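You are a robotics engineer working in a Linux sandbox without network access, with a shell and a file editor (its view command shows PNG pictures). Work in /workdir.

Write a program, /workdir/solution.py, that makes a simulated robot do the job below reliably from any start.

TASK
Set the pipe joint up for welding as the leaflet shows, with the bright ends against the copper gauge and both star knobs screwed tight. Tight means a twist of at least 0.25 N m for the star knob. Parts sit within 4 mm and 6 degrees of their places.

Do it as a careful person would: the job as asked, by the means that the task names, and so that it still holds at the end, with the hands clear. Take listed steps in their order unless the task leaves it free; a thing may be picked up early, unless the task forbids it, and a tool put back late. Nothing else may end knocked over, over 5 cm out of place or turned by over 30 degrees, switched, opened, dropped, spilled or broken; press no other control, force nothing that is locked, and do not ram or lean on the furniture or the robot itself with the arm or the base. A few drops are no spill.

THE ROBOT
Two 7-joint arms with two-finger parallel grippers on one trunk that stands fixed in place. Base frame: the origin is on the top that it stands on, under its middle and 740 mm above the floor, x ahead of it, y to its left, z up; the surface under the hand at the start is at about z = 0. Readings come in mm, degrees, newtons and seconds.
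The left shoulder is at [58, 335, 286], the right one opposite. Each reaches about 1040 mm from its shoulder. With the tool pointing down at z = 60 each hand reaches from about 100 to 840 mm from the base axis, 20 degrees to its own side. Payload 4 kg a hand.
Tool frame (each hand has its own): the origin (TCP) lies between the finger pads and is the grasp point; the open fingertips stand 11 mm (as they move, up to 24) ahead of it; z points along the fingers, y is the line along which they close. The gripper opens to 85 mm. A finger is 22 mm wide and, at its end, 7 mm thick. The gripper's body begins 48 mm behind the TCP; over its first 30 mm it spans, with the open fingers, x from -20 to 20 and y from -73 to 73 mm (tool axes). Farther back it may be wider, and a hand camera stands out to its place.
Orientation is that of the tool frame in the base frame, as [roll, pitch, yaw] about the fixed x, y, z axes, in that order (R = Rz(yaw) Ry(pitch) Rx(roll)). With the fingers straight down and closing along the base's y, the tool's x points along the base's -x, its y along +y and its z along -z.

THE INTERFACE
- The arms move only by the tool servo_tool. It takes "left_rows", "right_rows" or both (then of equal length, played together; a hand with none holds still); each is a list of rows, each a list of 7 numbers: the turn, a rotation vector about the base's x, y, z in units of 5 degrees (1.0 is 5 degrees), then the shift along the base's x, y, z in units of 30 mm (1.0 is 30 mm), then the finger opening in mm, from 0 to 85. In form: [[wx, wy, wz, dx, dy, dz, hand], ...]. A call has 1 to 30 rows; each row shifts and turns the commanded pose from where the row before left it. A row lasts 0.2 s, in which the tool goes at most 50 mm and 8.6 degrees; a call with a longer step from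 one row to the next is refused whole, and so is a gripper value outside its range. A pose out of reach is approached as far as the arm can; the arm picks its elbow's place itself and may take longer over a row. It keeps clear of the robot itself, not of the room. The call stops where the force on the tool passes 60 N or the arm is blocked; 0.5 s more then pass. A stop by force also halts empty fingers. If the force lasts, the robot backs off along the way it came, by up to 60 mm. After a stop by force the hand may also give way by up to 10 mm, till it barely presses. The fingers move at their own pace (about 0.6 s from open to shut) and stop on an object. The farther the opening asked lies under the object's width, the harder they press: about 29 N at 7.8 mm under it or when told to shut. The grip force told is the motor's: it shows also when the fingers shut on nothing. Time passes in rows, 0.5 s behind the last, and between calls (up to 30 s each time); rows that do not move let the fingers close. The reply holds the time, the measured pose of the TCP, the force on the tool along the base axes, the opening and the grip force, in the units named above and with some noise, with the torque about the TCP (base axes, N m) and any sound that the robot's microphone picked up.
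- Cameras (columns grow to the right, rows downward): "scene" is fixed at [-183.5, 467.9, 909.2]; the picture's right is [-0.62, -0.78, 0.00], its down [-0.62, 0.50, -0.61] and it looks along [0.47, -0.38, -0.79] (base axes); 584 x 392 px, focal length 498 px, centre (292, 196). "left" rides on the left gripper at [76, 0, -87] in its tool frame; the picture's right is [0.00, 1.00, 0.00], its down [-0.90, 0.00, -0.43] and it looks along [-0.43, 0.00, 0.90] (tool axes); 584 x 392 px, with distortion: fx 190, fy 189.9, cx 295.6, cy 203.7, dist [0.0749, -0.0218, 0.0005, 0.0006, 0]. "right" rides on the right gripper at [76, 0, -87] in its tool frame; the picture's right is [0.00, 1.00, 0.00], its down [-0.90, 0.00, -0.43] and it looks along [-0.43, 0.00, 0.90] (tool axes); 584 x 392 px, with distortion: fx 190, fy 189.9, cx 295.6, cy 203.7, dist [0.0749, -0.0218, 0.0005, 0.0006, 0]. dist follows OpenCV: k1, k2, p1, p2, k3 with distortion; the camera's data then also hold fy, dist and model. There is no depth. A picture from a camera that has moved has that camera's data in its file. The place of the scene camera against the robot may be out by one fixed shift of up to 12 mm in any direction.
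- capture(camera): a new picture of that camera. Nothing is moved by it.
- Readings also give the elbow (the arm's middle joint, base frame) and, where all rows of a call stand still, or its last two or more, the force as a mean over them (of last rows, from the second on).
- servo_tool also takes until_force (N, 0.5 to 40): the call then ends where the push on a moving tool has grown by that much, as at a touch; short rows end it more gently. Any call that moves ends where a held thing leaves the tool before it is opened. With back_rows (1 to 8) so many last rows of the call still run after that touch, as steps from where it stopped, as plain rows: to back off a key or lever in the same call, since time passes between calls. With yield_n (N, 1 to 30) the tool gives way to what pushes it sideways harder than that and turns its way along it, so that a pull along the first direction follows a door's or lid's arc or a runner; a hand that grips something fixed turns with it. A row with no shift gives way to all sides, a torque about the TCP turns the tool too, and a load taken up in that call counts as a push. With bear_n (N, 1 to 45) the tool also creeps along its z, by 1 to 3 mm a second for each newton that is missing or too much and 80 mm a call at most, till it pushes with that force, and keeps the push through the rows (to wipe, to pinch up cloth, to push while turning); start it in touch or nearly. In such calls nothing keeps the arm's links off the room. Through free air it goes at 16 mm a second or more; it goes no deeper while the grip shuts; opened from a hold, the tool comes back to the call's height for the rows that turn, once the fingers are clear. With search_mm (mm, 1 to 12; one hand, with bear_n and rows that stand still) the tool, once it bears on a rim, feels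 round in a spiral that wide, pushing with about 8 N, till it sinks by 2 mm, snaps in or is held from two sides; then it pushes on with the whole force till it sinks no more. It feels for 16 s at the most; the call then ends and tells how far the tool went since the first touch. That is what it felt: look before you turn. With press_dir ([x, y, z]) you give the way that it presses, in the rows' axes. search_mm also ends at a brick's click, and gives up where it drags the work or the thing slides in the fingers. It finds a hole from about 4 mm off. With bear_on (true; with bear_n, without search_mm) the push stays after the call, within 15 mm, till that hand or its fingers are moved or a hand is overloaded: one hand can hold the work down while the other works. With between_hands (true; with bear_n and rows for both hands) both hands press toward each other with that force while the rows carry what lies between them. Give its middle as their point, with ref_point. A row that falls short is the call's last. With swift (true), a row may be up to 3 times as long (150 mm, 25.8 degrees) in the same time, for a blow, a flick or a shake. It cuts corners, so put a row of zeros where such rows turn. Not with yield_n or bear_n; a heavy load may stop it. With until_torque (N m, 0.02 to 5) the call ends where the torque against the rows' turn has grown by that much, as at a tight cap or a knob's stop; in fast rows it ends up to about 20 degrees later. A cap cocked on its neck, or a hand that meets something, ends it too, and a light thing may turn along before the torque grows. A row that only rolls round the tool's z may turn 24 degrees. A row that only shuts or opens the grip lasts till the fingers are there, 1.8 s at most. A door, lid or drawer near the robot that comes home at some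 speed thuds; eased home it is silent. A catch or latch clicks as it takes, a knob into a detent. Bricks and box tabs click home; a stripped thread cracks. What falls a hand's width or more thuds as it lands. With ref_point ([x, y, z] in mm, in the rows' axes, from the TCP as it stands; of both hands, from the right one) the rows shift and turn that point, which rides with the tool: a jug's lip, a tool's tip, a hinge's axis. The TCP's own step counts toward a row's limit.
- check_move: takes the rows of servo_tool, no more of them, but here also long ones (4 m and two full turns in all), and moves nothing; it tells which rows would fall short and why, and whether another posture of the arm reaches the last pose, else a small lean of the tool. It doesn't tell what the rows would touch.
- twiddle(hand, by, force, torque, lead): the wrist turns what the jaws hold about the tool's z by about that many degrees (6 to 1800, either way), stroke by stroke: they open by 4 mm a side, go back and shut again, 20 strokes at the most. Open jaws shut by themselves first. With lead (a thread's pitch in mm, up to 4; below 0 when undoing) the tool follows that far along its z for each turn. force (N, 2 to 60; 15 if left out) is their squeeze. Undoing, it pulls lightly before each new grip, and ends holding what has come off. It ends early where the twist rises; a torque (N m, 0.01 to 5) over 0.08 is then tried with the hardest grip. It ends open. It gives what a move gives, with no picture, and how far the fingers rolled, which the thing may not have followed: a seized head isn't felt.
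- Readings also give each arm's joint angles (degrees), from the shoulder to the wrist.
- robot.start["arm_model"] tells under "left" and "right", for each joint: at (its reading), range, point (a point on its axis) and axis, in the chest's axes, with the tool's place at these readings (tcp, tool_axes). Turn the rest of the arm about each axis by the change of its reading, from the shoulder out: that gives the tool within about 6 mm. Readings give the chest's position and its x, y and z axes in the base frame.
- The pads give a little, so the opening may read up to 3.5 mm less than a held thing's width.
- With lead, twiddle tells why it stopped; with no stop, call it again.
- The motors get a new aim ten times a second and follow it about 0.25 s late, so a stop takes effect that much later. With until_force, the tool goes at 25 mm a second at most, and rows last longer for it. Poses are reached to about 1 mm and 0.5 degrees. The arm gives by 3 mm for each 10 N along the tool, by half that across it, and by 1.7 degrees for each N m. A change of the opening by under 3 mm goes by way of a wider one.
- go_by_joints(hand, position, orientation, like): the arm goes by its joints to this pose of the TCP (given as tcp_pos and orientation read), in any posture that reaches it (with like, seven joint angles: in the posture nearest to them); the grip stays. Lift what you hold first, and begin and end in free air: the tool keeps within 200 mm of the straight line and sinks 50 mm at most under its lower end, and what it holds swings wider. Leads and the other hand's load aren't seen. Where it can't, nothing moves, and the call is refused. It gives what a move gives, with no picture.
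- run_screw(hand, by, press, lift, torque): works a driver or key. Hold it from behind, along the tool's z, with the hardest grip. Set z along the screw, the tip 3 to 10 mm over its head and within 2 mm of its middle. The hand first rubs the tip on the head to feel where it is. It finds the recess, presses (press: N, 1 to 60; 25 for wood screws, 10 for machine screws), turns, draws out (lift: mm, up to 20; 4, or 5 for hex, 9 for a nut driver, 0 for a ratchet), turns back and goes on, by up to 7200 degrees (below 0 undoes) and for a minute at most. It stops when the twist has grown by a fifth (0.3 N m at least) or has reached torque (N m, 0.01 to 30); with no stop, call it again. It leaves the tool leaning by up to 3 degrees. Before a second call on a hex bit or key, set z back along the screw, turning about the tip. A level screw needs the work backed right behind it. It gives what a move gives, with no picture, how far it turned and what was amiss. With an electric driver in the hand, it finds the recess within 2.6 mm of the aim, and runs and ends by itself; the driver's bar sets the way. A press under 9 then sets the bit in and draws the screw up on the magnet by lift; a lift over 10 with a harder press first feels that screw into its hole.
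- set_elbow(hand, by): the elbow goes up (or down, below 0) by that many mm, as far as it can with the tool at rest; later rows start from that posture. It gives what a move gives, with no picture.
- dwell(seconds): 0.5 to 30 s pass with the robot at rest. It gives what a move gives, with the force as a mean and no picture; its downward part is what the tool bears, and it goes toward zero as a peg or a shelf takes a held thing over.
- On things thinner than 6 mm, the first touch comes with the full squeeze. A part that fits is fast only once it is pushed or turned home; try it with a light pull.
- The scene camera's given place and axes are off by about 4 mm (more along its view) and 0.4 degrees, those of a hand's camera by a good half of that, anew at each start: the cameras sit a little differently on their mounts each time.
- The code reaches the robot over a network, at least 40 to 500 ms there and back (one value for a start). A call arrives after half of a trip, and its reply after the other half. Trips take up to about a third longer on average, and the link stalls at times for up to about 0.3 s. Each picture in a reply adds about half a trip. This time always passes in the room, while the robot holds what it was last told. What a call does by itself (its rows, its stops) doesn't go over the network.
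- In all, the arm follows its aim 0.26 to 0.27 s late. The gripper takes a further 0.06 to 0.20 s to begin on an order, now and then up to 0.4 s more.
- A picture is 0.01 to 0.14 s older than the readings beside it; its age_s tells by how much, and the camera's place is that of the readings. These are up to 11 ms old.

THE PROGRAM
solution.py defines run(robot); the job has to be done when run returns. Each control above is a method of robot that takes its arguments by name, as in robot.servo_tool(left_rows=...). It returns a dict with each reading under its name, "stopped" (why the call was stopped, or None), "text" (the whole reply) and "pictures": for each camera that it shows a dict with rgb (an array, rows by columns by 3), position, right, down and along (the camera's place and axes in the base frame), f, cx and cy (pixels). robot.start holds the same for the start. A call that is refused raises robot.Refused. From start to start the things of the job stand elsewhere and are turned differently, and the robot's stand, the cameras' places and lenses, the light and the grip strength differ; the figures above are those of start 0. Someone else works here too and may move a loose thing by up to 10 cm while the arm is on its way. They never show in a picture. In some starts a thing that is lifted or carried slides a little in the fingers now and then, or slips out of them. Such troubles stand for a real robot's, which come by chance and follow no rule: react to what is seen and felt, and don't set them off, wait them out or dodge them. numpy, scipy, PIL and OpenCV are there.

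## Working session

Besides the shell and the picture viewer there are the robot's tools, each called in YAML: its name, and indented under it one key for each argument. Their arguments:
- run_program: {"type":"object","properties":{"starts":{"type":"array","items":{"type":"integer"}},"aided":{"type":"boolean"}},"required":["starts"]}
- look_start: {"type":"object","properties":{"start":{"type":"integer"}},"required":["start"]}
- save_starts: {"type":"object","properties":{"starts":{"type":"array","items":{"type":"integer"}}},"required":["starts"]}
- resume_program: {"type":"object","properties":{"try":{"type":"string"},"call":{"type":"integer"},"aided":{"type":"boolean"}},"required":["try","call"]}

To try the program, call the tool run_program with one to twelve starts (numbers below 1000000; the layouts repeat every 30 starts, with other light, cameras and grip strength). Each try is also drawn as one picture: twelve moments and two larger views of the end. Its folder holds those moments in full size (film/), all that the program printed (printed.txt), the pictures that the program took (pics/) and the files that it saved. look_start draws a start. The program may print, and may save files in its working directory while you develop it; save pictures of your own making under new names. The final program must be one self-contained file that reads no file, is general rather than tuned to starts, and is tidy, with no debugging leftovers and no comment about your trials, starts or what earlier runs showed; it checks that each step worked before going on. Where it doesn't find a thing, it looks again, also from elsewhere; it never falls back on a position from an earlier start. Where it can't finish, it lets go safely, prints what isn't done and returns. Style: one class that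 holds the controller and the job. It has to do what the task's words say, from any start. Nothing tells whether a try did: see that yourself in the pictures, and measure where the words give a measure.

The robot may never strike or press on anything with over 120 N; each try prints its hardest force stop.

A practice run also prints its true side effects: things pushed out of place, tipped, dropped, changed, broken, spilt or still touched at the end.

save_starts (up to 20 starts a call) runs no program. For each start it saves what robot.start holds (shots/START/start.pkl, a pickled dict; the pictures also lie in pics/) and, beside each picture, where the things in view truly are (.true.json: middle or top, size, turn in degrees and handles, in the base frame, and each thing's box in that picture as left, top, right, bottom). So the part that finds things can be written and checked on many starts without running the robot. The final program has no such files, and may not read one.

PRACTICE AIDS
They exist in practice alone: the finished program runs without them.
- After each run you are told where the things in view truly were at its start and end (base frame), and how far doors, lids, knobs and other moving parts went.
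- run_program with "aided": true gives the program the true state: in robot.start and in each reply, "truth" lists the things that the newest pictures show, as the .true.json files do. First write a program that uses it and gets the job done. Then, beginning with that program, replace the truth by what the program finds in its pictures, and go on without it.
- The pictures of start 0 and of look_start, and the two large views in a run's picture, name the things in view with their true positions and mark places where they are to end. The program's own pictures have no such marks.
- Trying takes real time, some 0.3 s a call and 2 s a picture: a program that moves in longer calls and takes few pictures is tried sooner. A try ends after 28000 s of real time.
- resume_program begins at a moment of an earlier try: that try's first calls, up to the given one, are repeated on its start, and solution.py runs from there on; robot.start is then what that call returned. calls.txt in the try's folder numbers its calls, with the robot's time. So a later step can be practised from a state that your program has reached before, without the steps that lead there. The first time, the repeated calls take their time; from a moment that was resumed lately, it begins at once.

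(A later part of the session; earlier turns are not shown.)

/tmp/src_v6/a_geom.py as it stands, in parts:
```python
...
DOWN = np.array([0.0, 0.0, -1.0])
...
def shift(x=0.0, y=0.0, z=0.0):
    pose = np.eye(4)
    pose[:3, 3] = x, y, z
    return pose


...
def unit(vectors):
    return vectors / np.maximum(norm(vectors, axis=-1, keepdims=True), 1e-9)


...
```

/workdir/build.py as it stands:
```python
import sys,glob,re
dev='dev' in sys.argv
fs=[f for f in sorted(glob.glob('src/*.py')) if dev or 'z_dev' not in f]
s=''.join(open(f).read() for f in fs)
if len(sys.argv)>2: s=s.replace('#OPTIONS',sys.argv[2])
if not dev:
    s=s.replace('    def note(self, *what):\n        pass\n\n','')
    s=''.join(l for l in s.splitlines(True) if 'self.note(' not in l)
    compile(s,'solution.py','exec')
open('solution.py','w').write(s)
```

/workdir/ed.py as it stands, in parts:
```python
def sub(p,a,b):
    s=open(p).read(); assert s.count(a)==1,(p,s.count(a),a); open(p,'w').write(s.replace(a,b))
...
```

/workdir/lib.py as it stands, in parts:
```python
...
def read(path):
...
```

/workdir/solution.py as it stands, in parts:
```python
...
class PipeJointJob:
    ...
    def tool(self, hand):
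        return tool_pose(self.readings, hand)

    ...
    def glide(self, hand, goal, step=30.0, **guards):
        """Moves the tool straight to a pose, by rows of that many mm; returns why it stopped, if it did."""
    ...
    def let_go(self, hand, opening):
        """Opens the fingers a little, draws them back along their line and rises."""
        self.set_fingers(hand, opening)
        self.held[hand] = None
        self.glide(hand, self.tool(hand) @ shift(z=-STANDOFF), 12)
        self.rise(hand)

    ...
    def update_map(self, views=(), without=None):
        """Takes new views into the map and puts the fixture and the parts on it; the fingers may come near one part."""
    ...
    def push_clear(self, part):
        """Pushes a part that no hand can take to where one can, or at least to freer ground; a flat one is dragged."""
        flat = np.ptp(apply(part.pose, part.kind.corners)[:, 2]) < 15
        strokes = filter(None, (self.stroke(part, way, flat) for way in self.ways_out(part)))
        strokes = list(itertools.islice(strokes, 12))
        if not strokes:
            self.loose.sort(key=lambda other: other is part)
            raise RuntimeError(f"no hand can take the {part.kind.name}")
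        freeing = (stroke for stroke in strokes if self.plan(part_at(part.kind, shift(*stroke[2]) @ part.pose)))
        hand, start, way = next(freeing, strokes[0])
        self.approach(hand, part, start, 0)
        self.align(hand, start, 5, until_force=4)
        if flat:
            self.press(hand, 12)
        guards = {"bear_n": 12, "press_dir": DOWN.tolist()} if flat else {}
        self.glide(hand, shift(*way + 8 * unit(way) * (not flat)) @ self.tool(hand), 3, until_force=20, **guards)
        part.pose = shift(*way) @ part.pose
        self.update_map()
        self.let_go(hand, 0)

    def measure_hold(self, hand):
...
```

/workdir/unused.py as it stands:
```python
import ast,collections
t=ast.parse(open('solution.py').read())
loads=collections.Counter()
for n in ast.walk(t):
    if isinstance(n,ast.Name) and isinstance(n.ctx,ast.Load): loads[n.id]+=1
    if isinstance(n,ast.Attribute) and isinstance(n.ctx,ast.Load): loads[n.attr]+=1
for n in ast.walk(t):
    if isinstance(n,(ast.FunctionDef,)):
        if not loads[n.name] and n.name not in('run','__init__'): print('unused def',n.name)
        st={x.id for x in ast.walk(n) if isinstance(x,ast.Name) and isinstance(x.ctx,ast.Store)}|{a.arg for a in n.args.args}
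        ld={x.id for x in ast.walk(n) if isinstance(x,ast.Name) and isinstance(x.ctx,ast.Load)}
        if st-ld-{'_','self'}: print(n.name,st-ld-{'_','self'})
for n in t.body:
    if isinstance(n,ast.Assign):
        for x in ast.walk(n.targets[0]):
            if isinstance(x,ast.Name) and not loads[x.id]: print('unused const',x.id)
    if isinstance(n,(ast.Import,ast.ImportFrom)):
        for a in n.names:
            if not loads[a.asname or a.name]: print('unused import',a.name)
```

```bash
cd /workdir && cp -r src /tmp/src_v7 && python3 - <<'E'
from ed import *
sub(J, '''        guards = {"bear_n": 12, "press_dir": DOWN.tolist()} if flat else {}
        self.glide(hand, shift(*way + 8 * unit(way) * (not flat)) @ self.tool(hand), 3, until_force=20, **guards)
''', '''        guards = {"until_force": 10, "bear_n": 12, "press_dir": DOWN.tolist()} if flat else {"until_force": 5}
        self.glide(hand, shift(*way + 8 * unit(way) * (not flat)) @ self.tool(hand), 3, **guards)
''')
sub(J, '''        part.pose = shift(*way) @ part.pose
        self.update_map()
        self.let_go(hand, 0)
''', '''        part.pose = shift(*(self.tool(hand) - start)[:2, 3]) @ part.pose
        self.update_map()
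        self.let_go(hand, 0)
''')
E
diff -r src /tmp/src_v7; grep -n "def shift" -A6 src/a_geom.py; cat src/z_dev.py | sed -n 1,138p; head -5 runs/023_start27/log.txt; cat runs/023_start27/calls.txt | head -3; grep -n "RESUME" runs/023_start27/solution.py | head -3
```

```text
diff -r src/e_job.py /tmp/src_v7/e_job.py
624,625c624,625
<         guards = {"until_force": 10, "bear_n": 12, "press_dir": DOWN.tolist()} if flat else {"until_force": 5}
<         self.glide(hand, shift(*way + 8 * unit(way) * (not flat)) @ self.tool(hand), 3, **guards)
---
>         guards = {"bear_n": 12, "press_dir": DOWN.tolist()} if flat else {}
>         self.glide(hand, shift(*way + 8 * unit(way) * (not flat)) @ self.tool(hand), 3, until_force=20, **guards)
627c627
<         part.pose = shift(*(self.tool(hand) - start)[:2, 3]) @ part.pose
---
>         part.pose = shift(*way) @ part.pose
29:def shift(x=0.0, y=0.0, z=0.0):
30-    pose = np.eye(4)
31-    pose[:3, 3] = x, y, z
32-    return pose
33-
34-
35-def turn(x=0.0, y=0.0, z=0.0):


import pickle, time, traceback
np.set_printoptions(suppress=True, precision=1, linewidth=200)


DROP, SKIP_TIGHTEN, FORCE_PUSH, REFUSE, RESUME, UNTIL = {}, False, (), 0, None, 99
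SEED = 0
#OPTIONS


class Dev(PipeJointJob):
    def pick_up(self, part, move):
        super().pick_up(part, move)
        n = self.drops.get(part.kind.name, 0)
        self.doomed = self.rng.random() < DROP.get(part.kind.name, 0) and n < 1 + (part.kind is not GAUGE) and sum(self.drops.values()) < 5
        self.drops[part.kind.name] = n + self.doomed

    def follow(self, hand, path):
        if not (self.doomed and self.held[hand]):
            return super().follow(hand, path)
        self.doomed = False
        at = self.rng.random() * (len(path) - 1)
        k = int(at)
        super().follow(hand, list(path[:k + 1]) + [path[k] + (at - k) * (path[k + 1] - path[k])])
        self.note('INJECT', self.held[hand].kind.name, apply(inv(self.plate), self.tool(hand)[:3, 3]), self.tool(hand)[:3, 3])
        self.set_fingers(hand, self.held[hand].width + 8)
        self.set_fingers(hand, 0)
        raise RuntimeError('injected drop')

    def tighten(self, knob):
        if SKIP_TIGHTEN:
            knob.tight = True
        else:
            super().tighten(knob)

    def __init__(self, robot):
        self.rng, self.drops, self.doomed = np.random.default_rng(0 if RESUME else SEED + int(robot.start['pictures']['scene']['rgb'].sum())), {}, False
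        robot.start.setdefault('pictures', {})
        self.count, self.calls, self.forced, self.rng2 = 0, -3, [], np.random.default_rng(self.rng.bit_generator.state['state']['state'] % 1000)
        self.out, self.log = open('record.pkl', 'wb'), open('log.txt', 'w', buffering=1)
        super().__init__(robot)
        if RESUME: self.resume()

    def resume(self):
        f, items = open(f'/workdir/runs/{RESUME}/record.pkl', 'rb'), []
        while True:
            try: items.append(pickle.load(f))
            except Exception: break
        st = next(i[4] for i in items if i[0] == 'mark' and i[1] in ('locate', 'hunt') and i[4]['readings']['time_s'] > self.readings['time_s'] - 1)
        kinds = {k.name: k for k in LEAFLET_ORDER}
        self.loose, self.placed = [[part_at(kinds[n], p, 1) for n, p in st[q]] for q in ('loose', 'placed')]
        self.loose[0].score = 0
        self.plate, self.mounts, self.heights, self.has_bearings = st['plate'], st['mounts'], st['heights'].astype(np.float32), True
        for i in [i for i in items if i[0] == 'view'][:20]: PipeJointJob.view_of(self, i[1], i[2])
        self.opening = {h: 0.0 if self.readings[h + '_opening'] < 2 else float(min(85, self.readings[h + '_opening'])) for h in HANDS}
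        self.until = len(self.placed) + UNTIL
        self.update_map()
        for h in HANDS: self.rise(h)

    def open_steps(self):
        return [] if len(self.placed) >= getattr(self, 'until', 99) else super().open_steps()

    def keep(self, *what):
        pickle.dump(what, self.out)
        self.out.flush()

    def note(self, *what):
        self.log.write(' '.join([f"[{self.readings['time_s']:.0f} v{self.count} c{self.calls}]"] + [str(w).replace('np.float64', '').replace('array', '') for w in what]) + '\n')
        if what[0] == 'TROUBLE' and not isinstance(what[1], (RuntimeError, self.robot.Refused)): self.log.write(traceback.format_exc())
        if what[0] in ('TROUBLE', 'calibrated'): self.keep('mark', what[0], None, None, self.state())

    def view_of(self, camera, picture):
        view = super().view_of(camera, picture)
        self.calls += 1
        view.index = self.count
        self.count += 1
        self.keep('view', camera, dict(picture), {k: v for k, v in self.readings.items() if k != 'pictures'})
        return view

    def state(self):
        parts = lambda ps: [(p.kind.name, p.pose.copy()) for p in ps]
        return dict(view=self.count, loose=parts(self.loose), placed=parts(self.placed), heights=self.heights.astype(np.int16), plate=self.plate, mounts=dict(self.mounts),
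                    held={h: l and (l.kind.name, l.hold.copy(), l.width, l.goal) for h, l in self.held.items()}, readings={k: v for k, v in self.readings.items() if k != 'pictures'})

    def plan(self, part):
        if part.views: self.keep('mark', 'plan', part.kind.name, part.pose.copy(), self.state())
        if part.kind.name in FORCE_PUSH and part.kind.name not in self.forced and middle_of(part.kind, part.pose)[2] < 15:
            self.forced.append(part.kind.name)
            return None
        return super().plan(part)

    def hunt(self, kinds, views):
        self.keep('mark', 'hunt', [k.name for k in kinds], None, self.state())
        found = super().hunt(kinds, views)
        self.note('hunted', found)
        self.misses = getattr(self, 'misses', 0) + (not found)
        if DROP and self.misses >= 3: raise SystemError
        return found

    def attempt(self, action, *arguments):
        if DROP and getattr(self, 'misses', 0) >= 3: return False
        return super().attempt(action, *arguments)

    def locate(self, part):
        self.keep('mark', 'locate', part.kind.name, part.pose.copy(), self.state())
        return super().locate(part)

    def measure_hold(self, hand):
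        self.keep('mark', 'hold', hand, None, self.state())
        return super().measure_hold(hand)

    def sits_right(self, part, views):
        self.keep('mark', 'verify', [v.index for v in views], None, self.state())
        return super().sits_right(part, views)

    def command(self, control, **a):
        if control == 'go_by_joints' and self.rng2.random() < REFUSE: raise self.robot.Refused('injected')
        self.calls += 1
        stopped = super().command(control, **a)
        for line in self.readings['text'].split('\n'):
            if not line.startswith(('time_s', 'left', 'right', 'chest', 'stopped', 'fingers rolled', 'strokes')): self.note('EXTRA', control, line)
        if stopped and not (a.get('until_force') or a.get('bear_n') or control == 'twiddle'): self.note('STOP', control, stopped)
        if control == 'go_by_joints':
            off = np.abs(self.joints(a['hand']) - a['like']).max()
            if off > 15: self.note('posture off', a['hand'], np.array(a['like']), self.joints(a['hand']))
        return stopped


def run(robot):
    t0 = time.process_time()
    job = Dev(robot)
    try:
        job.run()
    except Exception:
        print(traceback.format_exc())
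    job.note('end; cpu', round(time.process_time() - t0))
    job.keep('mark', 'end', None, None, job.state())
[754 v2 c2] locate clamp strap False [ 433.9 -309.4   15. ] [(([ 510.7, -321.1,    5.9]), 0.86), (([ 390.2, -153.9,  100.8]), 0.59), (([ 441.6, -309.7,   32.7]), 0.1)]
[758 v3 c4] locate clamp strap False [ 510.7 -321.1    5.9] [(([ 511. , -321.3,    6.1]), 0.88)]
[758 v3 c4] plan clamp strap right 1 [11.7  0.   0.7] 24 42 [-0. -0. -1.] [-0. -0. -1.] 4
[758 v3 c4] push clamp strap right [ 519.  -348.3   43.3] [-0. -0. -1.] [  31.5 -105.4    0. ] 12
[767 v4 c10] last look [0.6 0.1] 0.66
1 2.1 s go_by_joints
2 2.2 s capture
3 5.1 s go_by_joints
1749:DROP, SKIP_TIGHTEN, FORCE_PUSH, REFUSE, RESUME, UNTIL = {}, False, (), 0, None, 99
1751:RESUME, UNTIL = '018_start27', 1
1780:        self.rng, self.drops, self.doomed = np.random.default_rng(0 if RESUME else SEED + int(robot.start['pictures']['scene']['rgb'].sum())), {}, False
```

```bash
cd /workdir && W=200 ./lg 023 27 | head -30; grep -n " 74[0-9]\.[0-9] s\| 75[0-9]\.[0-9] s" runs/023_start27/calls.txt runs/018_start27/calls.txt; ls runs/023_start27; head -c 600 runs/023_start27/printed.txt
```

```text
[754 v2 c2] locate clamp strap False [433.9 -309.4 15. ] [(([510.7, -321.1, 5.9]), 0.86), (([390.2, -153.9, 100.8]), 0.59), (([441.6, -309.7, 32.7]), 0.1)]
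[758 v3 c4] locate clamp strap False [510.7 -321.1 5.9] [(([511. , -321.3, 6.1]), 0.88)]
[758 v3 c4] plan clamp strap right 1 [11.7 0. 0.7] 24 42 [-0. -0. -1.] [-0. -0. -1.] 4
[758 v3 c4] push clamp strap right [519. -348.3 43.3] [-0. -0. -1.] [31.5 -105.4 0. ] 12
[767 v4 c10] last look [0.6 0.1] 0.66
[781 v4 c16] pushed [33.7 -101.6 -7.6] [-3.1, 3.4, 14.1] None
[794 v6 c22] locate clamp strap False [542.5 -426.7 6.1] [(([544.9, -422.7, 5.5]), 0.97)]
[794 v6 c22] plan clamp strap right 1 [14.7 0. 0.7] 24 42 [0. -0. -1.] [-0. -0. -1.] 6
[804 v7 c29] last look [0.1 0.2] 0.96
[810 v7 c32] gripped 24.0 45.1 [0.9 0.6 -4.1] [-0.4, -0.7, 2.7]
[829 v9 c40] in hand 2 0.9 [-0.4 0.3 -1.2] [0.1 -0.2 -0.3]
[838 v9 c45] touch 4.0 [0.8, 0.1, -2.8]
[839 v9 c46] pressed {} [-0. -0.1 0.6] [-1.7, -1.1, 6.1]
[844 v11 c51] verify clamp strap [85. 80. 41.] [-0. -0. 1.3] 0.7
[854 v11 c55] end; cpu 5
runs/023_start27/calls.txt:405:405 741.7 s go_by_joints
runs/023_start27/calls.txt:406:406 743.1 s servo_tool
runs/023_start27/calls.txt:407:407 744.5 s servo_tool
runs/023_start27/calls.txt:408:408 747.2 s go_by_joints
runs/023_start27/calls.txt:409:409 747.3 s capture
runs/023_start27/calls.txt:410:410 752.2 s go_by_joints
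runs/023_start27/calls.txt:411:411 754.2 s go_by_joints
runs/023_start27/calls.txt:412:412 754.3 s capture
runs/023_start27/calls.txt:413:413 757.9 s go_by_joints
runs/023_start27/calls.txt:414:414 758.0 s capture
runs/018_start27/calls.txt:405:405 741.7 s go_by_joints
runs/018_start27/calls.txt:406:406 743.1 s servo_tool
runs/018_start27/calls.txt:407:407 744.5 s servo_tool
runs/018_start27/calls.txt:408:408 745.5 s servo_tool
runs/018_start27/calls.txt:409:409 747.2 s go_by_joints
runs/018_start27/calls.txt:410:410 747.3 s capture
runs/018_start27/calls.txt:411:411 752.2 s go_by_joints
runs/018_start27/calls.txt:412:412 754.2 s go_by_joints
runs/018_start27/calls.txt:413:413 754.3 s capture
runs/018_start27/calls.txt:414:414 758.0 s go_by_joints
runs/018_start27/calls.txt:415:415 758.1 s capture
calls.txt
film
film.png
log.txt
pics
printed.txt
record.pkl
solution.py
```

```bash
cd /workdir && sed -n 1749,1753p runs/023_start27/solution.py; python3 build.py dev "RESUME, UNTIL = '018_start27', 1"
```

```text
DROP, SKIP_TIGHTEN, FORCE_PUSH, REFUSE, RESUME, UNTIL = {}, False, (), 0, None, 99
SEED = 0
RESUME, UNTIL = '018_start27', 1
```

resume_program:
  try: "018_start27"
  call: 407

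```text
start 27: the program ran to its end; ended at 855 s after 59 calls; force stops 0; side effects: none; picture: runs/031_start27/film.png
truly, at the start (base frame, mm): gold vee block middle [202.0, -35.0, 23.0], turned 164.0 degrees; red stop pin middle [469.0, 351.0, 31.0], turned 37.0 degrees; steel pipe end middle [359.0, 160.0, 30.0], turned 0.0 degrees; blue clamp strap middle [440.0, 160.0, 25.0], turned 0.0 degrees; gold vee block middle [256.0, -347.0, 34.0], turned -91.0 degrees; red stop pin middle [248.0, -130.0, 31.0], turned 0.0 degrees; steel pipe end middle [340.0, -353.0, 30.0], turned 179.0 degrees; blue clamp strap middle [421.0, -355.0, 25.0], turned -1.0 degrees; copper gap gauge middle [440.0, 270.0, 57.0], turned -90.0 degrees; star knob middle [405.0, 362.0, 11.0], turned -159.0 degrees; star knob middle [372.0, -498.0, 20.0], turned 88.0 degrees; fixture parts board middle [350.0, -394.0, 14.0], turned -91.0 degrees; leaflet middle [625.0, -100.0, 133.0], turned -90.0 degrees; fixture plate middle [365.0, -100.0, 60.0], turned -90.0 degrees; red tape gun middle [509.0, -599.0, 29.0], turned 0.0 degrees; fixture parts board middle [370.0, 200.0, 14.0], turned -90.0 degrees
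truly, at the end (base frame, mm): gold vee block middle [350.0, -50.0, 37.0], turned 91.0 degrees; red stop pin middle [350.0, 25.0, 45.0], turned 74.0 degrees; steel pipe end middle [350.0, -156.0, 69.0], turned -180.0 degrees; blue clamp strap middle [392.0, -149.0, 97.0], turned -90.0 degrees; gold vee block middle [350.0, -150.0, 37.0], turned 90.0 degrees; red stop pin middle [350.0, -225.0, 45.0], turned -43.0 degrees; steel pipe end middle [350.0, -42.0, 70.0], turned 1.0 degrees; blue clamp strap middle [390.0, -49.0, 97.0], turned -90.0 degrees; copper gap gauge middle [350.0, -99.0, 78.0], turned -90.0 degrees; star knob middle [405.0, 362.0, 11.0], turned -159.0 degrees; star knob middle [372.0, -498.0, 20.0], turned 88.0 degrees
```

```bash
cd /workdir && cp /tmp/solution_025.py solution.py; ls runs | tail -2; W=200 ./lg 031 27 | head -30
```

```text
030_start60
031_start27
[754 v2 c2] locate clamp strap False [433.9 -309.4 15. ] [(([510.6, -321.2, 5.7]), 0.81), (([390.3, -152.8, 100.4]), 0.5), (([441.3, -310.5, 34.2]), 0.09)]
[758 v3 c4] locate clamp strap False [510.6 -321.2 5.7] [(([510.8, -321.7, 6.4]), 0.86)]
[758 v3 c4] plan clamp strap right 1 [11.7 0. 0.7] 24 42 [-0. -0. -1.] [-0. -0. -1.] 4
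[758 v3 c4] push clamp strap right [518.9 -348.7 43.5] [-0. -0. -1.] [31.6 -105.4 0. ] 12
[767 v4 c10] last look [1.5 1.1] 0.66
[781 v4 c16] pushed [35.7 -102.8 -7.8] [-1.0, 0.7, 12.2] None
[794 v6 c22] locate clamp strap False [546.5 -424.5 6.4] [(([545.8, -423.8, 5.1]), 0.96)]
[794 v6 c22] plan clamp strap right 1 [14.7 0. 0.7] 24 42 [0. -0. -1.] [-0. -0. -1.] 6
[804 v7 c29] last look [1. 0.1] 0.98
[811 v7 c33] gripped 23.8 44.7 [1.4 -0.2 -3.4] [0.3, -0.3, -0.7]
[830 v9 c41] in hand 2 0.89 [-0.8 0.9 -1.4] [0.3 0.1 -0.2]
[839 v9 c46] touch 4.2 [0.3, 0.0, -1.7]
[840 v9 c47] pressed {} [0.1 0.3 0.9] [-1.0, -1.2, 5.9]
[844 v11 c52] verify clamp strap [87. 81. 36.] [-0.4 1. 1.6] 0.6
[855 v11 c56] end; cpu 5
```

```bash
cd /workdir && python3 build.py && cp -r src /tmp/src_v8 && cp solution.py /tmp/solution_v8.py && awk 'length>120' solution.py; python3 unused.py; wc -l solution.py; grep -n "note\|pickle\|open(\|__import__\|truth" solution.py; python3 -c "import ast;ast.parse(open('solution.py').read())" && diff /tmp/solution_025.py solution.py
```

```text
1762 solution.py
338c338,339
<     filling = np.vstack([fill(solid[::1 + 3 * is_round], 9) for solid, each in solids if each == colour])
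---
>     body = [solid for solid, each in solids if each == colour]
>     filling, middle = np.vstack([fill(solid[::1 + 3 * is_round], 9) for solid in body]), centre(np.vstack(body))
342c343
<         corners=corners, bounds=box(*zip(corners.min(0), corners.max(0))), filling=filling, middle=centre(filling),
---
>         corners=corners, bounds=box(*zip(corners.min(0), corners.max(0))), filling=filling, middle=middle,
368c369,370
<     rests=[(0, 1, 0)], falls=[(0, 0, 1)], twins=END_FOR_END + [shift(z=95) @ turn(x=180), shift(z=95) @ turn(y=180)],
---
>     rests=[(0, 1, 0)], falls=[(0, 0, 1), (1, 0, 0)],
>     twins=END_FOR_END + [shift(z=95) @ turn(x=180), shift(z=95) @ turn(y=180)],
476c478,483
<     shares["silver"] = shares["grey"] * above(logs[..., 1] - np.median(logs[..., 1]), 0.3, 0.15)
---
>     light = logs[..., 1] - np.median(logs[..., 1])
>     shares["silver"] = shares["grey"] * above(light, 0.3, 0.15)
>     # Copper that mirrors the green table looks dark brown; so do shadows and steel on the boards.
>     brown = above(warm, 0.05, 0.04) * above(yellow, 0.25, 0.06) * above(-gold, -0.3, 0.06) * above(-light, 0.4, 0.15)
>     near_boards = above(cv2.blur(shares["wood"] * above(light, -0.2, 0.1), (71, 71)), 0.16, 0.04)
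>     shares["copper"] = np.maximum(shares["copper"], brown * (1 - near_boards))
918c925
<         self.loose, self.placed, self.decoys, self.tried = [], [], [], []
---
>         self.loose, self.placed, self.decoys, self.tried, self.bumps = [], [], [], [], []
1117a1125,1126
>             if self.held[OTHER[hand]] and self.held[OTHER[hand]].kind is KNOB:  # small enough to hide behind a finger
>                 totals += 8 * (rays @ self.tool(OTHER[hand])[:3, 1]) ** 4
1146c1155,1156
<         fixed = STANDS + [apply(self.plate, solid) for solid in [PLATE] + FITTINGS if self.plate is not None]
---
>         fixed = [apply(self.plate, solid) for solid in [PLATE] + FITTINGS if self.plate is not None]
>         fixed += STANDS + self.bumps
1310c1320,1321
<         tried = sum(4 for other, pose in self.tried if other == hand and np.less(apart(pose, tool), (8, 20)).all())
---
>         tried = sum(4 if other == hand else 2 for (other, pose), flip in itertools.product(self.tried, END_FOR_END)
>                     if np.less(apart(pose @ flip, tool), (8, 20)).all())
1416c1427
<         """Takes a part and lifts it; where the grip would be shallow, the fingertips go on until they touch."""
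---
>         """Takes a part and lifts it. What stops the fingers goes on the map; for a shallow grip they feel their way."""
1422a1434,1435
>             ahead = box((-13, 13), move.opening / 2 + np.array([0, 9]), fingertip(move.opening) + np.array([0, 9]))
>             self.bumps += [apply(self.tool(hand) @ flip, ahead) for flip in END_FOR_END if stopped]
1462,1465c1475,1482
<         corners = apply(inv(frame) @ part.pose, part.kind.corners)
<         (back, _, low), (_, _, top) = corners.min(0), corners.max(0)
<         on_top = box((0, -0.5 * back), (0,), (top + 6,))
<         behind = box((back - 15,), (0, -6, 6), np.arange(low + 3, top - 4, 4))
---
>         points, tips = apply(inv(frame) @ part.pose, np.vstack([part.kind.filling, part.kind.corners])), []
>         if flat:
>             tips += list(box((0, -0.5 * points[:, 0].min()), (0,), (points[:, 2].max() + 6,)))
>         for aside in (0, -6, 6, -30, 30) * (not flat):
>             near, met = (points[np.abs(points[:, 1] - aside) < reach] for reach in (25, 9))
>             if len(met):
>                 heights = np.arange(met[:, 2].min() + 3, met[:, 2].max() - 4, 4)
>                 tips += list(box((near[:, 0].min() - 15,), (aside,), heights))
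1468c1485
<         for hand, tip in itertools.product(HANDS, on_top if flat else behind):
---
>         for hand, tip in itertools.product(HANDS, tips):
1493,1495c1510,1512
<         guards = {"bear_n": 12, "press_dir": DOWN.tolist()} if flat else {}
<         self.glide(hand, shift(*way + 8 * unit(way) * (not flat)) @ self.tool(hand), 3, until_force=20, **guards)
<         part.pose = shift(*way) @ part.pose
---
>         guards = {"until_force": 10, "bear_n": 12, "press_dir": DOWN.tolist()} if flat else {"until_force": 5}
>         self.glide(hand, shift(*way + 8 * unit(way) * (not flat)) @ self.tool(hand), 3, **guards)
>         part.pose = shift(*(self.tool(hand) - start)[:2, 3]) @ part.pose
1512c1529
<             if score > 0.5 and steady:
---
>             if score > 0.55 and steady:
1733c1750
<                 most, patience, self.sure = done, PATIENCE, SURE
---
>                 most, patience, self.sure, self.tried, self.bumps = done, PATIENCE, SURE, [], []
```

run_program:
  starts: [69,70,71,72,73,74,75,76,77,78,79,80]

```text
start 69: the program ran to its end; ended at 1362 s after 520 calls; force stops 0; side effects: none; picture: runs/032_start69/film.png
truly, at the start (base frame, mm): gold vee block middle [115.0, -215.0, 23.0], turned 175.0 degrees; red stop pin middle [179.0, 11.0, 40.0], turned 77.0 degrees; steel pipe end middle [247.0, -92.0, 30.0], turned 45.0 degrees; blue clamp strap middle [304.0, -35.0, 25.0], turned 45.0 degrees; gold vee block middle [356.0, -441.0, 23.0], turned 60.0 degrees; red stop pin middle [447.0, -462.0, 31.0], turned -133.0 degrees; steel pipe end middle [616.0, -458.0, 30.0], turned -136.0 degrees; blue clamp strap middle [674.0, -402.0, 25.0], turned 44.0 degrees; copper gap gauge middle [226.0, 42.0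, 57.0], turned -45.0 degrees; star knob middle [142.0, 58.0, 11.0], turned 86.0 degrees; star knob middle [484.0, -684.0, 11.0], turned -163.0 degrees; leaflet middle [633.0, -93.0, 133.0], turned -45.0 degrees; fixture plate middle [435.0, -272.0, 60.0], turned -45.0 degrees; fixture parts board middle [651.0, -479.0, 14.0], turned -46.0 degrees; fixture parts board middle [226.0, -57.0, 14.0], turned -45.0 degrees
truly, at the end (base frame, mm): gold vee block middle [388.0, -247.0, 37.0], turned 134.0 degrees; red stop pin middle [336.0, -195.0, 45.0], turned 32.0 degrees; steel pipe end middle [465.0, -324.0, 69.0], turned -135.0 degrees; blue clamp strap middle [418.0, -219.0, 97.0], turned -46.0 degrees; gold vee block middle [459.0, -319.0, 37.0], turned 135.0 degrees; red stop pin middle [512.0, -372.0, 45.0], turned 163.0 degrees; steel pipe end middle [384.0, -243.0, 69.0], turned 44.0 degrees; blue clamp strap middle [490.0, -289.0, 97.0], turned -45.0 degrees; copper gap gauge middle [424.0, -283.0, 78.0], turned -45.0 degrees; star knob middle [491.0, -286.0, 114.0], turned 30.0 degrees; star knob middle [421.0, -216.0, 114.0], turned 80.0 degrees
setback: the left arm was stopped on its way: stopped (left hand): the held thing left the tool; the commanded pose is now the measured one

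start 70: the program ran to its end; ended at 1397 s after 523 calls; force stops 0; side effects: none; picture: runs/032_start70/film.png
truly, at the start (base frame, mm): gold vee block middle [183.0, 264.0, 23.0], turned -84.0 degrees; red stop pin middle [525.0, 293.0, 31.0], turned -180.0 degrees; steel pipe end middle [359.0, 210.0, 30.0], turned 0.0 degrees; blue clamp strap middle [440.0, 210.0, 25.0], turned 0.0 degrees; gold vee block middle [351.0, -424.0, 32.0], turned -91.0 degrees; red stop pin middle [226.0, -486.0, 31.0], turned -69.0 degrees; steel pipe end middle [359.0, -310.0, 30.0], turned -180.0 degrees; blue clamp strap middle [440.0, -310.0, 25.0], turned 0.0 degrees; copper gap gauge middle [440.0, 320.0, 57.0], turned -90.0 degrees; star knob middle [336.0, 375.0, 12.0], turned 10.0 degrees; star knob middle [200.0, -300.0, 11.0], turned 159.0 degrees; fixture parts board middle [370.0, 250.0, 14.0], turned -90.0 degrees; fixture plate middle [365.0, -50.0, 60.0], turned -90.0 degrees; leaflet middle [625.0, -50.0, 133.0], turned -90.0 degrees; fixture parts board middle [370.0, -350.0, 14.0], turned -90.0 degrees
truly, at the end (base frame, mm): gold vee block middle [350.0, -100.0, 37.0], turned 89.0 degrees; red stop pin middle [349.0, 76.0, 45.0], turned 105.0 degrees; steel pipe end middle [350.0, -106.0, 69.0], turned 179.0 degrees; blue clamp strap middle [392.0, -101.0, 97.0], turned -90.0 degrees; gold vee block middle [350.0, 1.0, 37.0], turned 90.0 degrees; red stop pin middle [350.0, -175.0, 45.0], turned -90.0 degrees; steel pipe end middle [350.0, 8.0, 69.0], turned 0.0 degrees; blue clamp strap middle [391.0, 1.0, 97.0], turned -90.0 degrees; copper gap gauge middle [350.0, -50.0, 78.0], turned -91.0 degrees; star knob middle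 [395.0, 0.0, 114.0], turned -115.0 degrees; star knob middle [395.0, -100.0, 114.0], turned -10.0 degrees
setback: the vee block has slid in the fingers

start 71: the program ran to its end; ended at 2132 s after 793 calls; force stops 0; side effects: none; picture: runs/032_start71/film.png
truly, at the start (base frame, mm): gold vee block middle [80.0, 86.0, 23.0], turned 166.0 degrees; red stop pin middle [405.0, 317.0, 40.0], turned 97.0 degrees; steel pipe end middle [259.0, 310.0, 30.0], turned 0.0 degrees; blue clamp strap middle [340.0, 310.0, 25.0], turned 0.0 degrees; gold vee block middle [447.0, -236.0, 22.0], turned -44.0 degrees; steel pipe end middle [259.0, -210.0, 30.0], turned -180.0 degrees; blue clamp strap middle [340.0, -210.0, 25.0], turned 0.0 degrees; copper gap gauge middle [340.0, 420.0, 57.0], turned -90.0 degrees; star knob middle [174.0, 503.0, 11.0], turned 63.0 degrees; star knob middle [94.0, -229.0, 11.0], turned 138.0 degrees; leaflet middle [525.0, 50.0, 133.0], turned -90.0 degrees; fixture plate middle [265.0, 50.0, 60.0], turned -90.0 degrees; fixture parts board middle [270.0, -250.0, 14.0], turned -90.0 degrees; fixture parts board middle [270.0, 350.0, 14.0], turned -90.0 degrees; gas nozzle box middle [515.0, 600.0, 18.0], turned -90.0 degrees; drive roller box middle [595.0, 600.0, 16.0], turned -90.0 degrees
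truly, at the end (base frame, mm): gold vee block middle [250.0, 100.0, 37.0], turned 90.0 degrees; red stop pin middle [250.0, 175.0, 45.0], turned 0.0 degrees; steel pipe end middle [250.0, -7.0, 69.0], turned -180.0 degrees; blue clamp strap middle [290.0, -1.0, 97.0], turned -90.0 degrees; gold vee block middle [250.0, 0.0, 37.0], turned -90.0 degrees; red stop pin middle [250.0, -75.0, 45.0], turned 1.0 degrees; steel pipe end middle [250.0, 106.0, 69.0], turned 0.0 degrees; blue clamp strap middle [290.0, 101.0, 97.0], turned -90.0 degrees; copper gap gauge middle [250.0, 50.0, 78.0], turned -90.0 degrees; star knob middle [295.0, 100.0, 114.0], turned 3.0 degrees; star knob middle [295.0, 0.0, 114.0], turned -164.0 degrees
setback: the left arm was stopped on its way: stopped (left hand): the held thing left the tool; the commanded pose is now the measured one
setback: the left arm was stopped on its way: stopped (left hand): the held thing left the tool; the commanded pose is now the measured one
setback: the vee block has slid in the fingers
setback: the left hand was stopped as it rose: stopped in row 7 (left hand): the held thing left the tool; the commanded pose is now the measured one
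setback: the left arm was stopped on its way: stopped (left hand): the held thing left the tool; the commanded pose is now the measured one

start 72: the program ran to its end; ended at 1227 s after 469 calls; force stops 0; side effects: none; picture: runs/032_start72/film.png
truly, at the start (base frame, mm): gold vee block middle [178.0, 6.0, 23.0], turned 180.0 degrees; red stop pin middle [214.0, 125.0, 31.0], turned 84.0 degrees; steel pipe end middle [355.0, 208.0, 30.0], turned 0.0 degrees; blue clamp strap middle [436.0, 208.0, 25.0], turned 0.0 degrees; gold vee block middle [529.0, -359.0, 28.0], turned 27.0 degrees; red stop pin middle [242.0, -492.0, 31.0], turned -54.0 degrees; steel pipe end middle [359.0, -310.0, 30.0], turned -180.0 degrees; blue clamp strap middle [440.0, -310.0, 25.0], turned 0.0 degrees; copper gap gauge middle [437.0, 318.0, 57.0], turned -90.0 degrees; star knob middle [333.0, 348.0, 20.0], turned -141.0 degrees; star knob middle [200.0, -369.0, 11.0], turned -4.0 degrees; red tape gun middle [509.0, -549.0, 29.0], turned 0.0 degrees; fixture parts board middle [370.0, -350.0, 14.0], turned -90.0 degrees; fixture plate middle [365.0, -50.0, 60.0], turned -90.0 degrees; leaflet middle [625.0, -50.0, 133.0], turned -90.0 degrees; fixture parts board middle [366.0, 248.0, 14.0], turned -90.0 degrees
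truly, at the end (base frame, mm): gold vee block middle [350.0, -100.0, 37.0], turned 89.0 degrees; red stop pin middle [350.0, -175.0, 45.0], turned 179.0 degrees; steel pipe end middle [350.0, -106.0, 69.0], turned 179.0 degrees; blue clamp strap middle [391.0, 1.0, 97.0], turned -91.0 degrees; gold vee block middle [351.0, 0.0, 37.0], turned 90.0 degrees; red stop pin middle [350.0, 76.0, 45.0], turned 93.0 degrees; steel pipe end middle [351.0, 8.0, 69.0], turned 0.0 degrees; blue clamp strap middle [392.0, -99.0, 97.0], turned -90.0 degrees; copper gap gauge middle [350.0, -49.0, 78.0], turned -90.0 degrees; star knob middle [395.0, -100.0, 114.0], turned 106.0 degrees; star knob middle [395.0, 0.0, 114.0], turned 21.0 degrees

start 73: the program ran to its end; ended at 1406 s after 544 calls; force stops 0; side effects: none; picture: runs/032_start73/film.png
truly, at the start (base frame, mm): gold vee block middle [275.0, 205.0, 34.0], turned -90.0 degrees; red stop pin middle [210.0, 278.0, 14.0], turned 75.0 degrees; steel pipe end middle [359.0, 210.0, 30.0], turned 0.0 degrees; blue clamp strap middle [440.0, 210.0, 25.0], turned 0.0 degrees; gold vee block middle [199.0, -140.0, 23.0], turned 110.0 degrees; red stop pin middle [181.0, -348.0, 31.0], turned -89.0 degrees; steel pipe end middle [346.0, -301.0, 30.0], turned 179.0 degrees; blue clamp strap middle [427.0, -303.0, 25.0], turned -1.0 degrees; copper gap gauge middle [440.0, 320.0, 57.0], turned -90.0 degrees; star knob middle [234.0, 415.0, 11.0], turned -102.0 degrees; star knob middle [416.0, -409.0, 20.0], turned -148.0 degrees; leaflet middle [622.0, -91.0, 133.0], turned -90.0 degrees; fixture parts board middle [356.0, -342.0, 14.0], turned -91.0 degrees; fixture plate middle [365.0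, -50.0, 60.0], turned -90.0 degrees; fixture parts board middle [370.0, 250.0, 14.0], turned -90.0 degrees; red tape gun middle [509.0, -549.0, 29.0], turned 0.0 degrees
truly, at the end (base frame, mm): gold vee block middle [351.0, 1.0, 37.0], turned -90.0 degrees; red stop pin middle [351.0, 76.0, 45.0], turned -75.0 degrees; steel pipe end middle [350.0, -106.0, 70.0], turned 180.0 degrees; blue clamp strap middle [391.0, -101.0, 97.0], turned -90.0 degrees; gold vee block middle [350.0, -99.0, 37.0], turned 90.0 degrees; red stop pin middle [350.0, -175.0, 45.0], turned 9.0 degrees; steel pipe end middle [351.0, 7.0, 69.0], turned 0.0 degrees; blue clamp strap middle [392.0, 1.0, 97.0], turned -90.0 degrees; copper gap gauge middle [350.0, -49.0, 78.0], turned -90.0 degrees; star knob middle [395.0, 0.0, 114.0], turned -142.0 degrees; star knob middle [395.0, -100.0, 114.0], turned -131.0 degrees

start 74: the program ran to its end; ended at 1407 s after 506 calls; force stops 0; side effects: none; picture: runs/032_start74/film.png
truly, at the start (base frame, mm): gold vee block middle [362.0, 343.0, 23.0], turned -81.0 degrees; red stop pin middle [210.0, 94.0, 41.0], turned -165.0 degrees; steel pipe end middle [310.0, 158.0, 30.0], turned 0.0 degrees; blue clamp strap middle [391.0, 158.0, 25.0], turned 0.0 degrees; gold vee block middle [153.0, -178.0, 23.0], turned 91.0 degrees; red stop pin middle [194.0, -281.0, 31.0], turned 106.0 degrees; steel pipe end middle [309.0, -360.0, 30.0], turned -180.0 degrees; blue clamp strap middle [390.0, -360.0, 25.0], turned 0.0 degrees; copper gap gauge middle [391.0, 268.0, 57.0], turned -90.0 degrees; star knob middle [218.0, 335.0, 11.0], turned 139.0 degrees; star knob middle [409.0, -495.0, 20.0], turned -16.0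 degrees; fixture parts board middle [321.0, 198.0, 14.0], turned -90.0 degrees; fixture parts board middle [320.0, -400.0, 14.0], turned -90.0 degrees; leaflet middle [575.0, -100.0, 133.0], turned -90.0 degrees; fixture plate middle [315.0, -100.0, 60.0], turned -90.0 degrees; red tape gun middle [459.0, -599.0, 29.0], turned 0.0 degrees
truly, at the end (base frame, mm): gold vee block middle [300.0, -50.0, 37.0], turned 90.0 degrees; red stop pin middle [301.0, 26.0, 45.0], turned -77.0 degrees; steel pipe end middle [300.0, -156.0, 69.0], turned -179.0 degrees; blue clamp strap middle [341.0, -49.0, 97.0], turned -90.0 degrees; gold vee block middle [300.0, -150.0, 37.0], turned 91.0 degrees; red stop pin middle [300.0, -226.0, 45.0], turned 175.0 degrees; steel pipe end middle [300.0, -42.0, 69.0], turned 0.0 degrees; blue clamp strap middle [340.0, -149.0, 97.0], turned -90.0 degrees; copper gap gauge middle [300.0, -99.0, 78.0], turned -90.0 degrees; star knob middle [345.0, -50.0, 114.0], turned -52.0 degrees; star knob middle [345.0, -150.0, 114.0], turned -114.0 degrees
setback: the stop pin does not go into its place

start 75: the program ran to its end; ended at 1372 s after 549 calls; force stops 0; side effects: none; picture: runs/032_start75/film.png
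truly, at the start (base frame, mm): gold vee block middle [197.0, 247.0, 23.0], turned -173.0 degrees; red stop pin middle [339.0, 398.0, 40.0], turned 12.0 degrees; steel pipe end middle [359.0, 310.0, 30.0], turned 0.0 degrees; blue clamp strap middle [440.0, 310.0, 25.0], turned 0.0 degrees; gold vee block middle [175.0, -286.0, 23.0], turned -25.0 degrees; red stop pin middle [312.0, -303.0, 21.0], turned -122.0 degrees; steel pipe end middle [351.0, -202.0, 30.0], turned 178.0 degrees; blue clamp strap middle [431.0, -205.0, 25.0], turned -2.0 degrees; copper gap gauge middle [440.0, 420.0, 57.0], turned -90.0 degrees; star knob middle [333.0, 525.0, 11.0], turned 153.0 degrees; star knob middle [245.0, -405.0, 11.0], turned -17.0 degrees; fixture parts board middle [360.0, -242.0, 14.0], turned -92.0 degrees; fixture plate middle [365.0, 50.0, 60.0], turned -90.0 degrees; leaflet middle [626.0, 59.0, 133.0], turned -89.0 degrees; fixture parts board middle [370.0, 350.0, 14.0], turned -90.0 degrees; red tape gun middle [509.0, -449.0, 29.0], turned 0.0 degrees
truly, at the end (base frame, mm): gold vee block middle [350.0, 1.0, 37.0], turned 90.0 degrees; red stop pin middle [350.0, 176.0, 45.0], turned 119.0 degrees; steel pipe end middle [351.0, 108.0, 70.0], turned 0.0 degrees; blue clamp strap middle [390.0, 1.0, 97.0], turned -90.0 degrees; gold vee block middle [351.0, 101.0, 37.0], turned -90.0 degrees; red stop pin middle [349.0, -74.0, 45.0], turned -111.0 degrees; steel pipe end middle [350.0, -6.0, 69.0], turned -180.0 degrees; blue clamp strap middle [391.0, 101.0, 97.0], turned -90.0 degrees; copper gap gauge middle [350.0, 51.0, 78.0], turned -90.0 degrees; star knob middle [395.0, 100.0, 114.0], turned -158.0 degrees; star knob middle [395.0, 0.0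, 114.0], turned -151.0 degrees
setback: the vee block has slid in the fingers
setback: the left arm was stopped on its way: stopped (left hand): the held thing left the tool; the commanded pose is now the measured one

start 76: the program ran to its end; ended at 1273 s after 501 calls; force stops 0; side effects: none; picture: runs/032_start76/film.png
truly, at the start (base frame, mm): gold vee block middle [425.0, 401.0, 23.0], turned 16.0 degrees; red stop pin middle [179.0, 229.0, 31.0], turned 31.0 degrees; steel pipe end middle [359.0, 210.0, 30.0], turned 0.0 degrees; blue clamp strap middle [440.0, 210.0, 25.0], turned 0.0 degrees; gold vee block middle [180.0, -156.0, 23.0], turned 7.0 degrees; red stop pin middle [462.0, -427.0, 40.0], turned 81.0 degrees; steel pipe end middle [351.0, -312.0, 30.0], turned -177.0 degrees; blue clamp strap middle [431.0, -307.0, 25.0], turned 3.0 degrees; copper gap gauge middle [440.0, 320.0, 57.0], turned -90.0 degrees; star knob middle [233.0, 421.0, 11.0], turned 55.0 degrees; star knob middle [334.0, -419.0, 20.0], turned 152.0 degrees; fixture plate middle [365.0, -50.0, 60.0], turned -90.0 degrees; fixture parts board middle [370.0, 250.0, 14.0], turned -90.0 degrees; leaflet middle [627.0, 25.0, 133.0], turned -91.0 degrees; fixture parts board middle [364.0, -351.0, 14.0], turned -87.0 degrees
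truly, at the end (base frame, mm): gold vee block middle [350.0, -100.0, 37.0], turned -90.0 degrees; red stop pin middle [350.0, -176.0, 45.0], turned -37.0 degrees; steel pipe end middle [350.0, -106.0, 69.0], turned -180.0 degrees; blue clamp strap middle [392.0, -100.0, 97.0], turned -90.0 degrees; gold vee block middle [351.0, 0.0, 37.0], turned 90.0 degrees; red stop pin middle [350.0, 76.0, 45.0], turned -152.0 degrees; steel pipe end middle [351.0, 8.0, 69.0], turned 0.0 degrees; blue clamp strap middle [391.0, 0.0, 97.0], turned -90.0 degrees; copper gap gauge middle [350.0, -49.0, 78.0], turned -90.0 degrees; star knob middle [395.0, 0.0, 114.0], turned -135.0 degrees; star knob middle [395.0, -100.0, 114.0], turned 83.0 degrees

start 77: the program ran to its end; ended at 1417 s after 554 calls; force stops 0; side effects: none; picture: runs/032_start77/film.png
truly, at the start (base frame, mm): gold vee block middle [191.0, 110.0, 23.0], turned 110.0 degrees; red stop pin middle [240.0, 453.0, 40.0], turned -3.0 degrees; steel pipe end middle [347.0, 308.0, 30.0], turned -5.0 degrees; blue clamp strap middle [427.0, 301.0, 25.0], turned -5.0 degrees; gold vee block middle [179.0, -232.0, 23.0], turned 156.0 degrees; red stop pin middle [213.0, -32.0, 31.0], turned 40.0 degrees; steel pipe end middle [348.0, -203.0, 30.0], turned -178.0 degrees; blue clamp strap middle [428.0, -200.0, 25.0], turned 2.0 degrees; copper gap gauge middle [437.0, 410.0, 57.0], turned -95.0 degrees; star knob middle [296.0, 478.0, 12.0], turned 73.0 degrees; star knob middle [297.0, -439.0, 11.0], turned -12.0 degrees; fixture parts board middle [360.0, -243.0, 14.0], turned -88.0 degrees; fixture plate middle [365.0, 50.0, 60.0], turned -90.0 degrees; leaflet middle [625.0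, 50.0, 133.0], turned -90.0 degrees; fixture parts board middle [361.0, 347.0, 14.0], turned -95.0 degrees; red tape gun middle [509.0, -449.0, 29.0], turned 0.0 degrees
truly, at the end (base frame, mm): gold vee block middle [350.0, 100.0, 37.0], turned 90.0 degrees; red stop pin middle [349.0, 176.0, 45.0], turned 36.0 degrees; steel pipe end middle [350.0, 106.0, 69.0], turned 0.0 degrees; blue clamp strap middle [391.0, -1.0, 97.0], turned -90.0 degrees; gold vee block middle [350.0, 0.0, 37.0], turned 90.0 degrees; red stop pin middle [349.0, -76.0, 45.0], turned 126.0 degrees; steel pipe end middle [350.0, -8.0, 69.0], turned 180.0 degrees; blue clamp strap middle [391.0, 101.0, 97.0], turned -90.0 degrees; copper gap gauge middle [350.0, 50.0, 78.0], turned -90.0 degrees; star knob middle [395.0, 100.0, 114.0], turned 168.0 degrees; star knob middle [395.0, 0.0, 114.0], turned -11.0 degrees
setback: the vee block is no longer where it was

start 78: the program ran to its end; ended at 1465 s after 550 calls; force stops 0; side effects: none; picture: runs/032_start78/film.png
truly, at the start (base frame, mm): gold vee block middle [276.0, 349.0, 34.0], turned -90.0 degrees; red stop pin middle [207.0, 193.0, 31.0], turned -14.0 degrees; steel pipe end middle [360.0, 354.0, 30.0], turned 0.0 degrees; blue clamp strap middle [441.0, 354.0, 25.0], turned 0.0 degrees; gold vee block middle [187.0, -59.0, 23.0], turned 22.0 degrees; red stop pin middle [261.0, -341.0, 31.0], turned -77.0 degrees; steel pipe end middle [359.0, -160.0, 30.0], turned -180.0 degrees; blue clamp strap middle [440.0, -160.0, 25.0], turned 0.0 degrees; copper gap gauge middle [441.0, 464.0, 57.0], turned -90.0 degrees; star knob middle [341.0, 563.0, 11.0], turned -126.0 degrees; star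 knob middle [198.0, -246.0, 11.0], turned -2.0 degrees; fixture plate middle [365.0, 100.0, 60.0], turned -90.0 degrees; leaflet middle [625.0, 100.0, 133.0], turned -90.0 degrees; fixture parts board middle [370.0, -200.0, 14.0], turned -90.0 degrees; orange spatter blanket middle [244.0, 839.0, 23.0], its own corners [[226.0, 850.0, 1.0], [197.0, 706.0, 27.0], [240.0, 829.0, 67.0], [319.0, 995.0, 6.0]], 24% lying open; fixture parts board middle [371.0, 394.0, 14.0], turned -90.0 degrees
truly, at the end (base frame, mm): gold vee block middle [350.0, 50.0, 37.0], turned 89.0 degrees; red stop pin middle [350.0, -25.0, 45.0], turned -99.0 degrees; steel pipe end middle [350.0, 44.0, 69.0], turned 179.0 degrees; blue clamp strap middle [391.0, 50.0, 97.0], turned -90.0 degrees; gold vee block middle [350.0, 150.0, 37.0], turned 90.0 degrees; red stop pin middle [349.0, 226.0, 45.0], turned 105.0 degrees; steel pipe end middle [350.0, 158.0, 69.0], turned 0.0 degrees; blue clamp strap middle [391.0, 151.0, 97.0], turned -90.0 degrees; copper gap gauge middle [350.0, 101.0, 78.0], turned -90.0 degrees; star knob middle [395.0, 150.0, 114.0], turned -145.0 degrees; star knob middle [395.0, 50.0, 114.0], turned 110.0 degrees
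setback: the left hand was stopped: stopped in row 10 (left hand): the force on the tool changed by as much as was asked; the commanded pose now lies on the row's line, as far along as the tool got

start 79: the program ran to its end; ended at 1282 s after 493 calls; force stops 0; side effects: none; picture: runs/032_start79/film.png
truly, at the start (base frame, mm): gold vee block middle [179.0, 334.0, 23.0], turned 168.0 degrees; red stop pin middle [204.0, 228.0, 31.0], turned -71.0 degrees; steel pipe end middle [359.0, 210.0, 30.0], turned 0.0 degrees; blue clamp strap middle [440.0, 210.0, 25.0], turned 0.0 degrees; gold vee block middle [183.0, 2.0, 23.0], turned 81.0 degrees; red stop pin middle [427.0, -404.0, 40.0], turned -90.0 degrees; steel pipe end middle [335.0, -300.0, 30.0], turned -180.0 degrees; blue clamp strap middle [416.0, -300.0, 25.0], turned 0.0 degrees; copper gap gauge middle [440.0, 320.0, 57.0], turned -90.0 degrees; star knob middle [312.0, 374.0, 12.0], turned 6.0 degrees; star knob middle [466.0, -354.0, 20.0], turned 99.0 degrees; leaflet middle [623.0, -122.0, 133.0], turned -91.0 degrees; fixture plate middle [365.0, -50.0, 60.0], turned -90.0 degrees; fixture parts board middle [370.0, 250.0, 14.0], turned -90.0 degrees; fixture parts board middle [346.0, -340.0, 14.0], turned -90.0 degrees; contact tip box middle [535.0, 500.0, 14.0], turned -90.0 degrees
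truly, at the end (base frame, mm): gold vee block middle [350.0, 0.0, 37.0], turned 90.0 degrees; red stop pin middle [351.0, -175.0, 45.0], turned 141.0 degrees; steel pipe end middle [350.0, 8.0, 69.0], turned 0.0 degrees; blue clamp strap middle [392.0, -100.0, 97.0], turned -90.0 degrees; gold vee block middle [350.0, -100.0, 37.0], turned 90.0 degrees; red stop pin middle [350.0, 75.0, 45.0], turned -173.0 degrees; steel pipe end middle [350.0, -106.0, 69.0], turned 180.0 degrees; blue clamp strap middle [391.0, 0.0, 97.0], turned -90.0 degrees; copper gap gauge middle [350.0, -49.0, 78.0], turned -90.0 degrees; star knob middle [395.0, 0.0, 114.0], turned 94.0 degrees; star knob middle [395.0, -100.0, 114.0], turned -63.0 degrees
setback: the vee block is no longer where it was
setback: the fingers did not get round the star knob: stopped in row 8 (left hand): the force on the tool changed by as much as was asked; the commanded pose now lies on the row's line, as far along as the tool got

start 80: the program ran to its end; ended at 1367 s after 488 calls; force stops 0; side effects: none; picture: runs/032_start80/film.png
truly, at the start (base frame, mm): gold vee block middle [189.0, 198.0, 23.0], turned -150.0 degrees; red stop pin middle [472.0, 477.0, 31.0], turned 133.0 degrees; steel pipe end middle [359.0, 310.0, 30.0], turned 0.0 degrees; blue clamp strap middle [440.0, 310.0, 25.0], turned 0.0 degrees; gold vee block middle [189.0, -207.0, 23.0], turned 18.0 degrees; red stop pin middle [370.0, -125.0, 31.0], turned 179.0 degrees; steel pipe end middle [359.0, -210.0, 30.0], turned 180.0 degrees; blue clamp strap middle [440.0, -210.0, 25.0], turned 0.0 degrees; copper gap gauge middle [440.0, 420.0, 57.0], turned -90.0 degrees; star knob middle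 [381.0, 473.0, 12.0], turned -19.0 degrees; star knob middle [426.0, -333.0, 20.0], turned -123.0 degrees; fixture parts board middle [370.0, -250.0, 14.0], turned -90.0 degrees; fixture parts board middle [370.0, 350.0, 14.0], turned -90.0 degrees; leaflet middle [625.0, 50.0, 133.0], turned -90.0 degrees; fixture plate middle [365.0, 50.0, 60.0], turned -90.0 degrees; contact tip box middle [535.0, 600.0, 14.0], turned -90.0 degrees
truly, at the end (base frame, mm): gold vee block middle [350.0, 0.0, 37.0], turned 90.0 degrees; red stop pin middle [351.0, -76.0, 45.0], turned -172.0 degrees; steel pipe end middle [350.0, 106.0, 70.0], turned 180.0 degrees; blue clamp strap middle [390.0, -1.0, 97.0], turned -90.0 degrees; gold vee block middle [350.0, 101.0, 37.0], turned 90.0 degrees; red stop pin middle [350.0, 175.0, 45.0], turned 121.0 degrees; steel pipe end middle [350.0, -8.0, 69.0], turned -180.0 degrees; blue clamp strap middle [391.0, 100.0, 97.0], turned -90.0 degrees; copper gap gauge middle [350.0, 50.0, 78.0], turned -90.0 degrees; star knob middle [395.0, 100.0, 114.0], turned -110.0 degrees; star knob middle [395.0, 0.0, 114.0], turned -133.0 degrees
```

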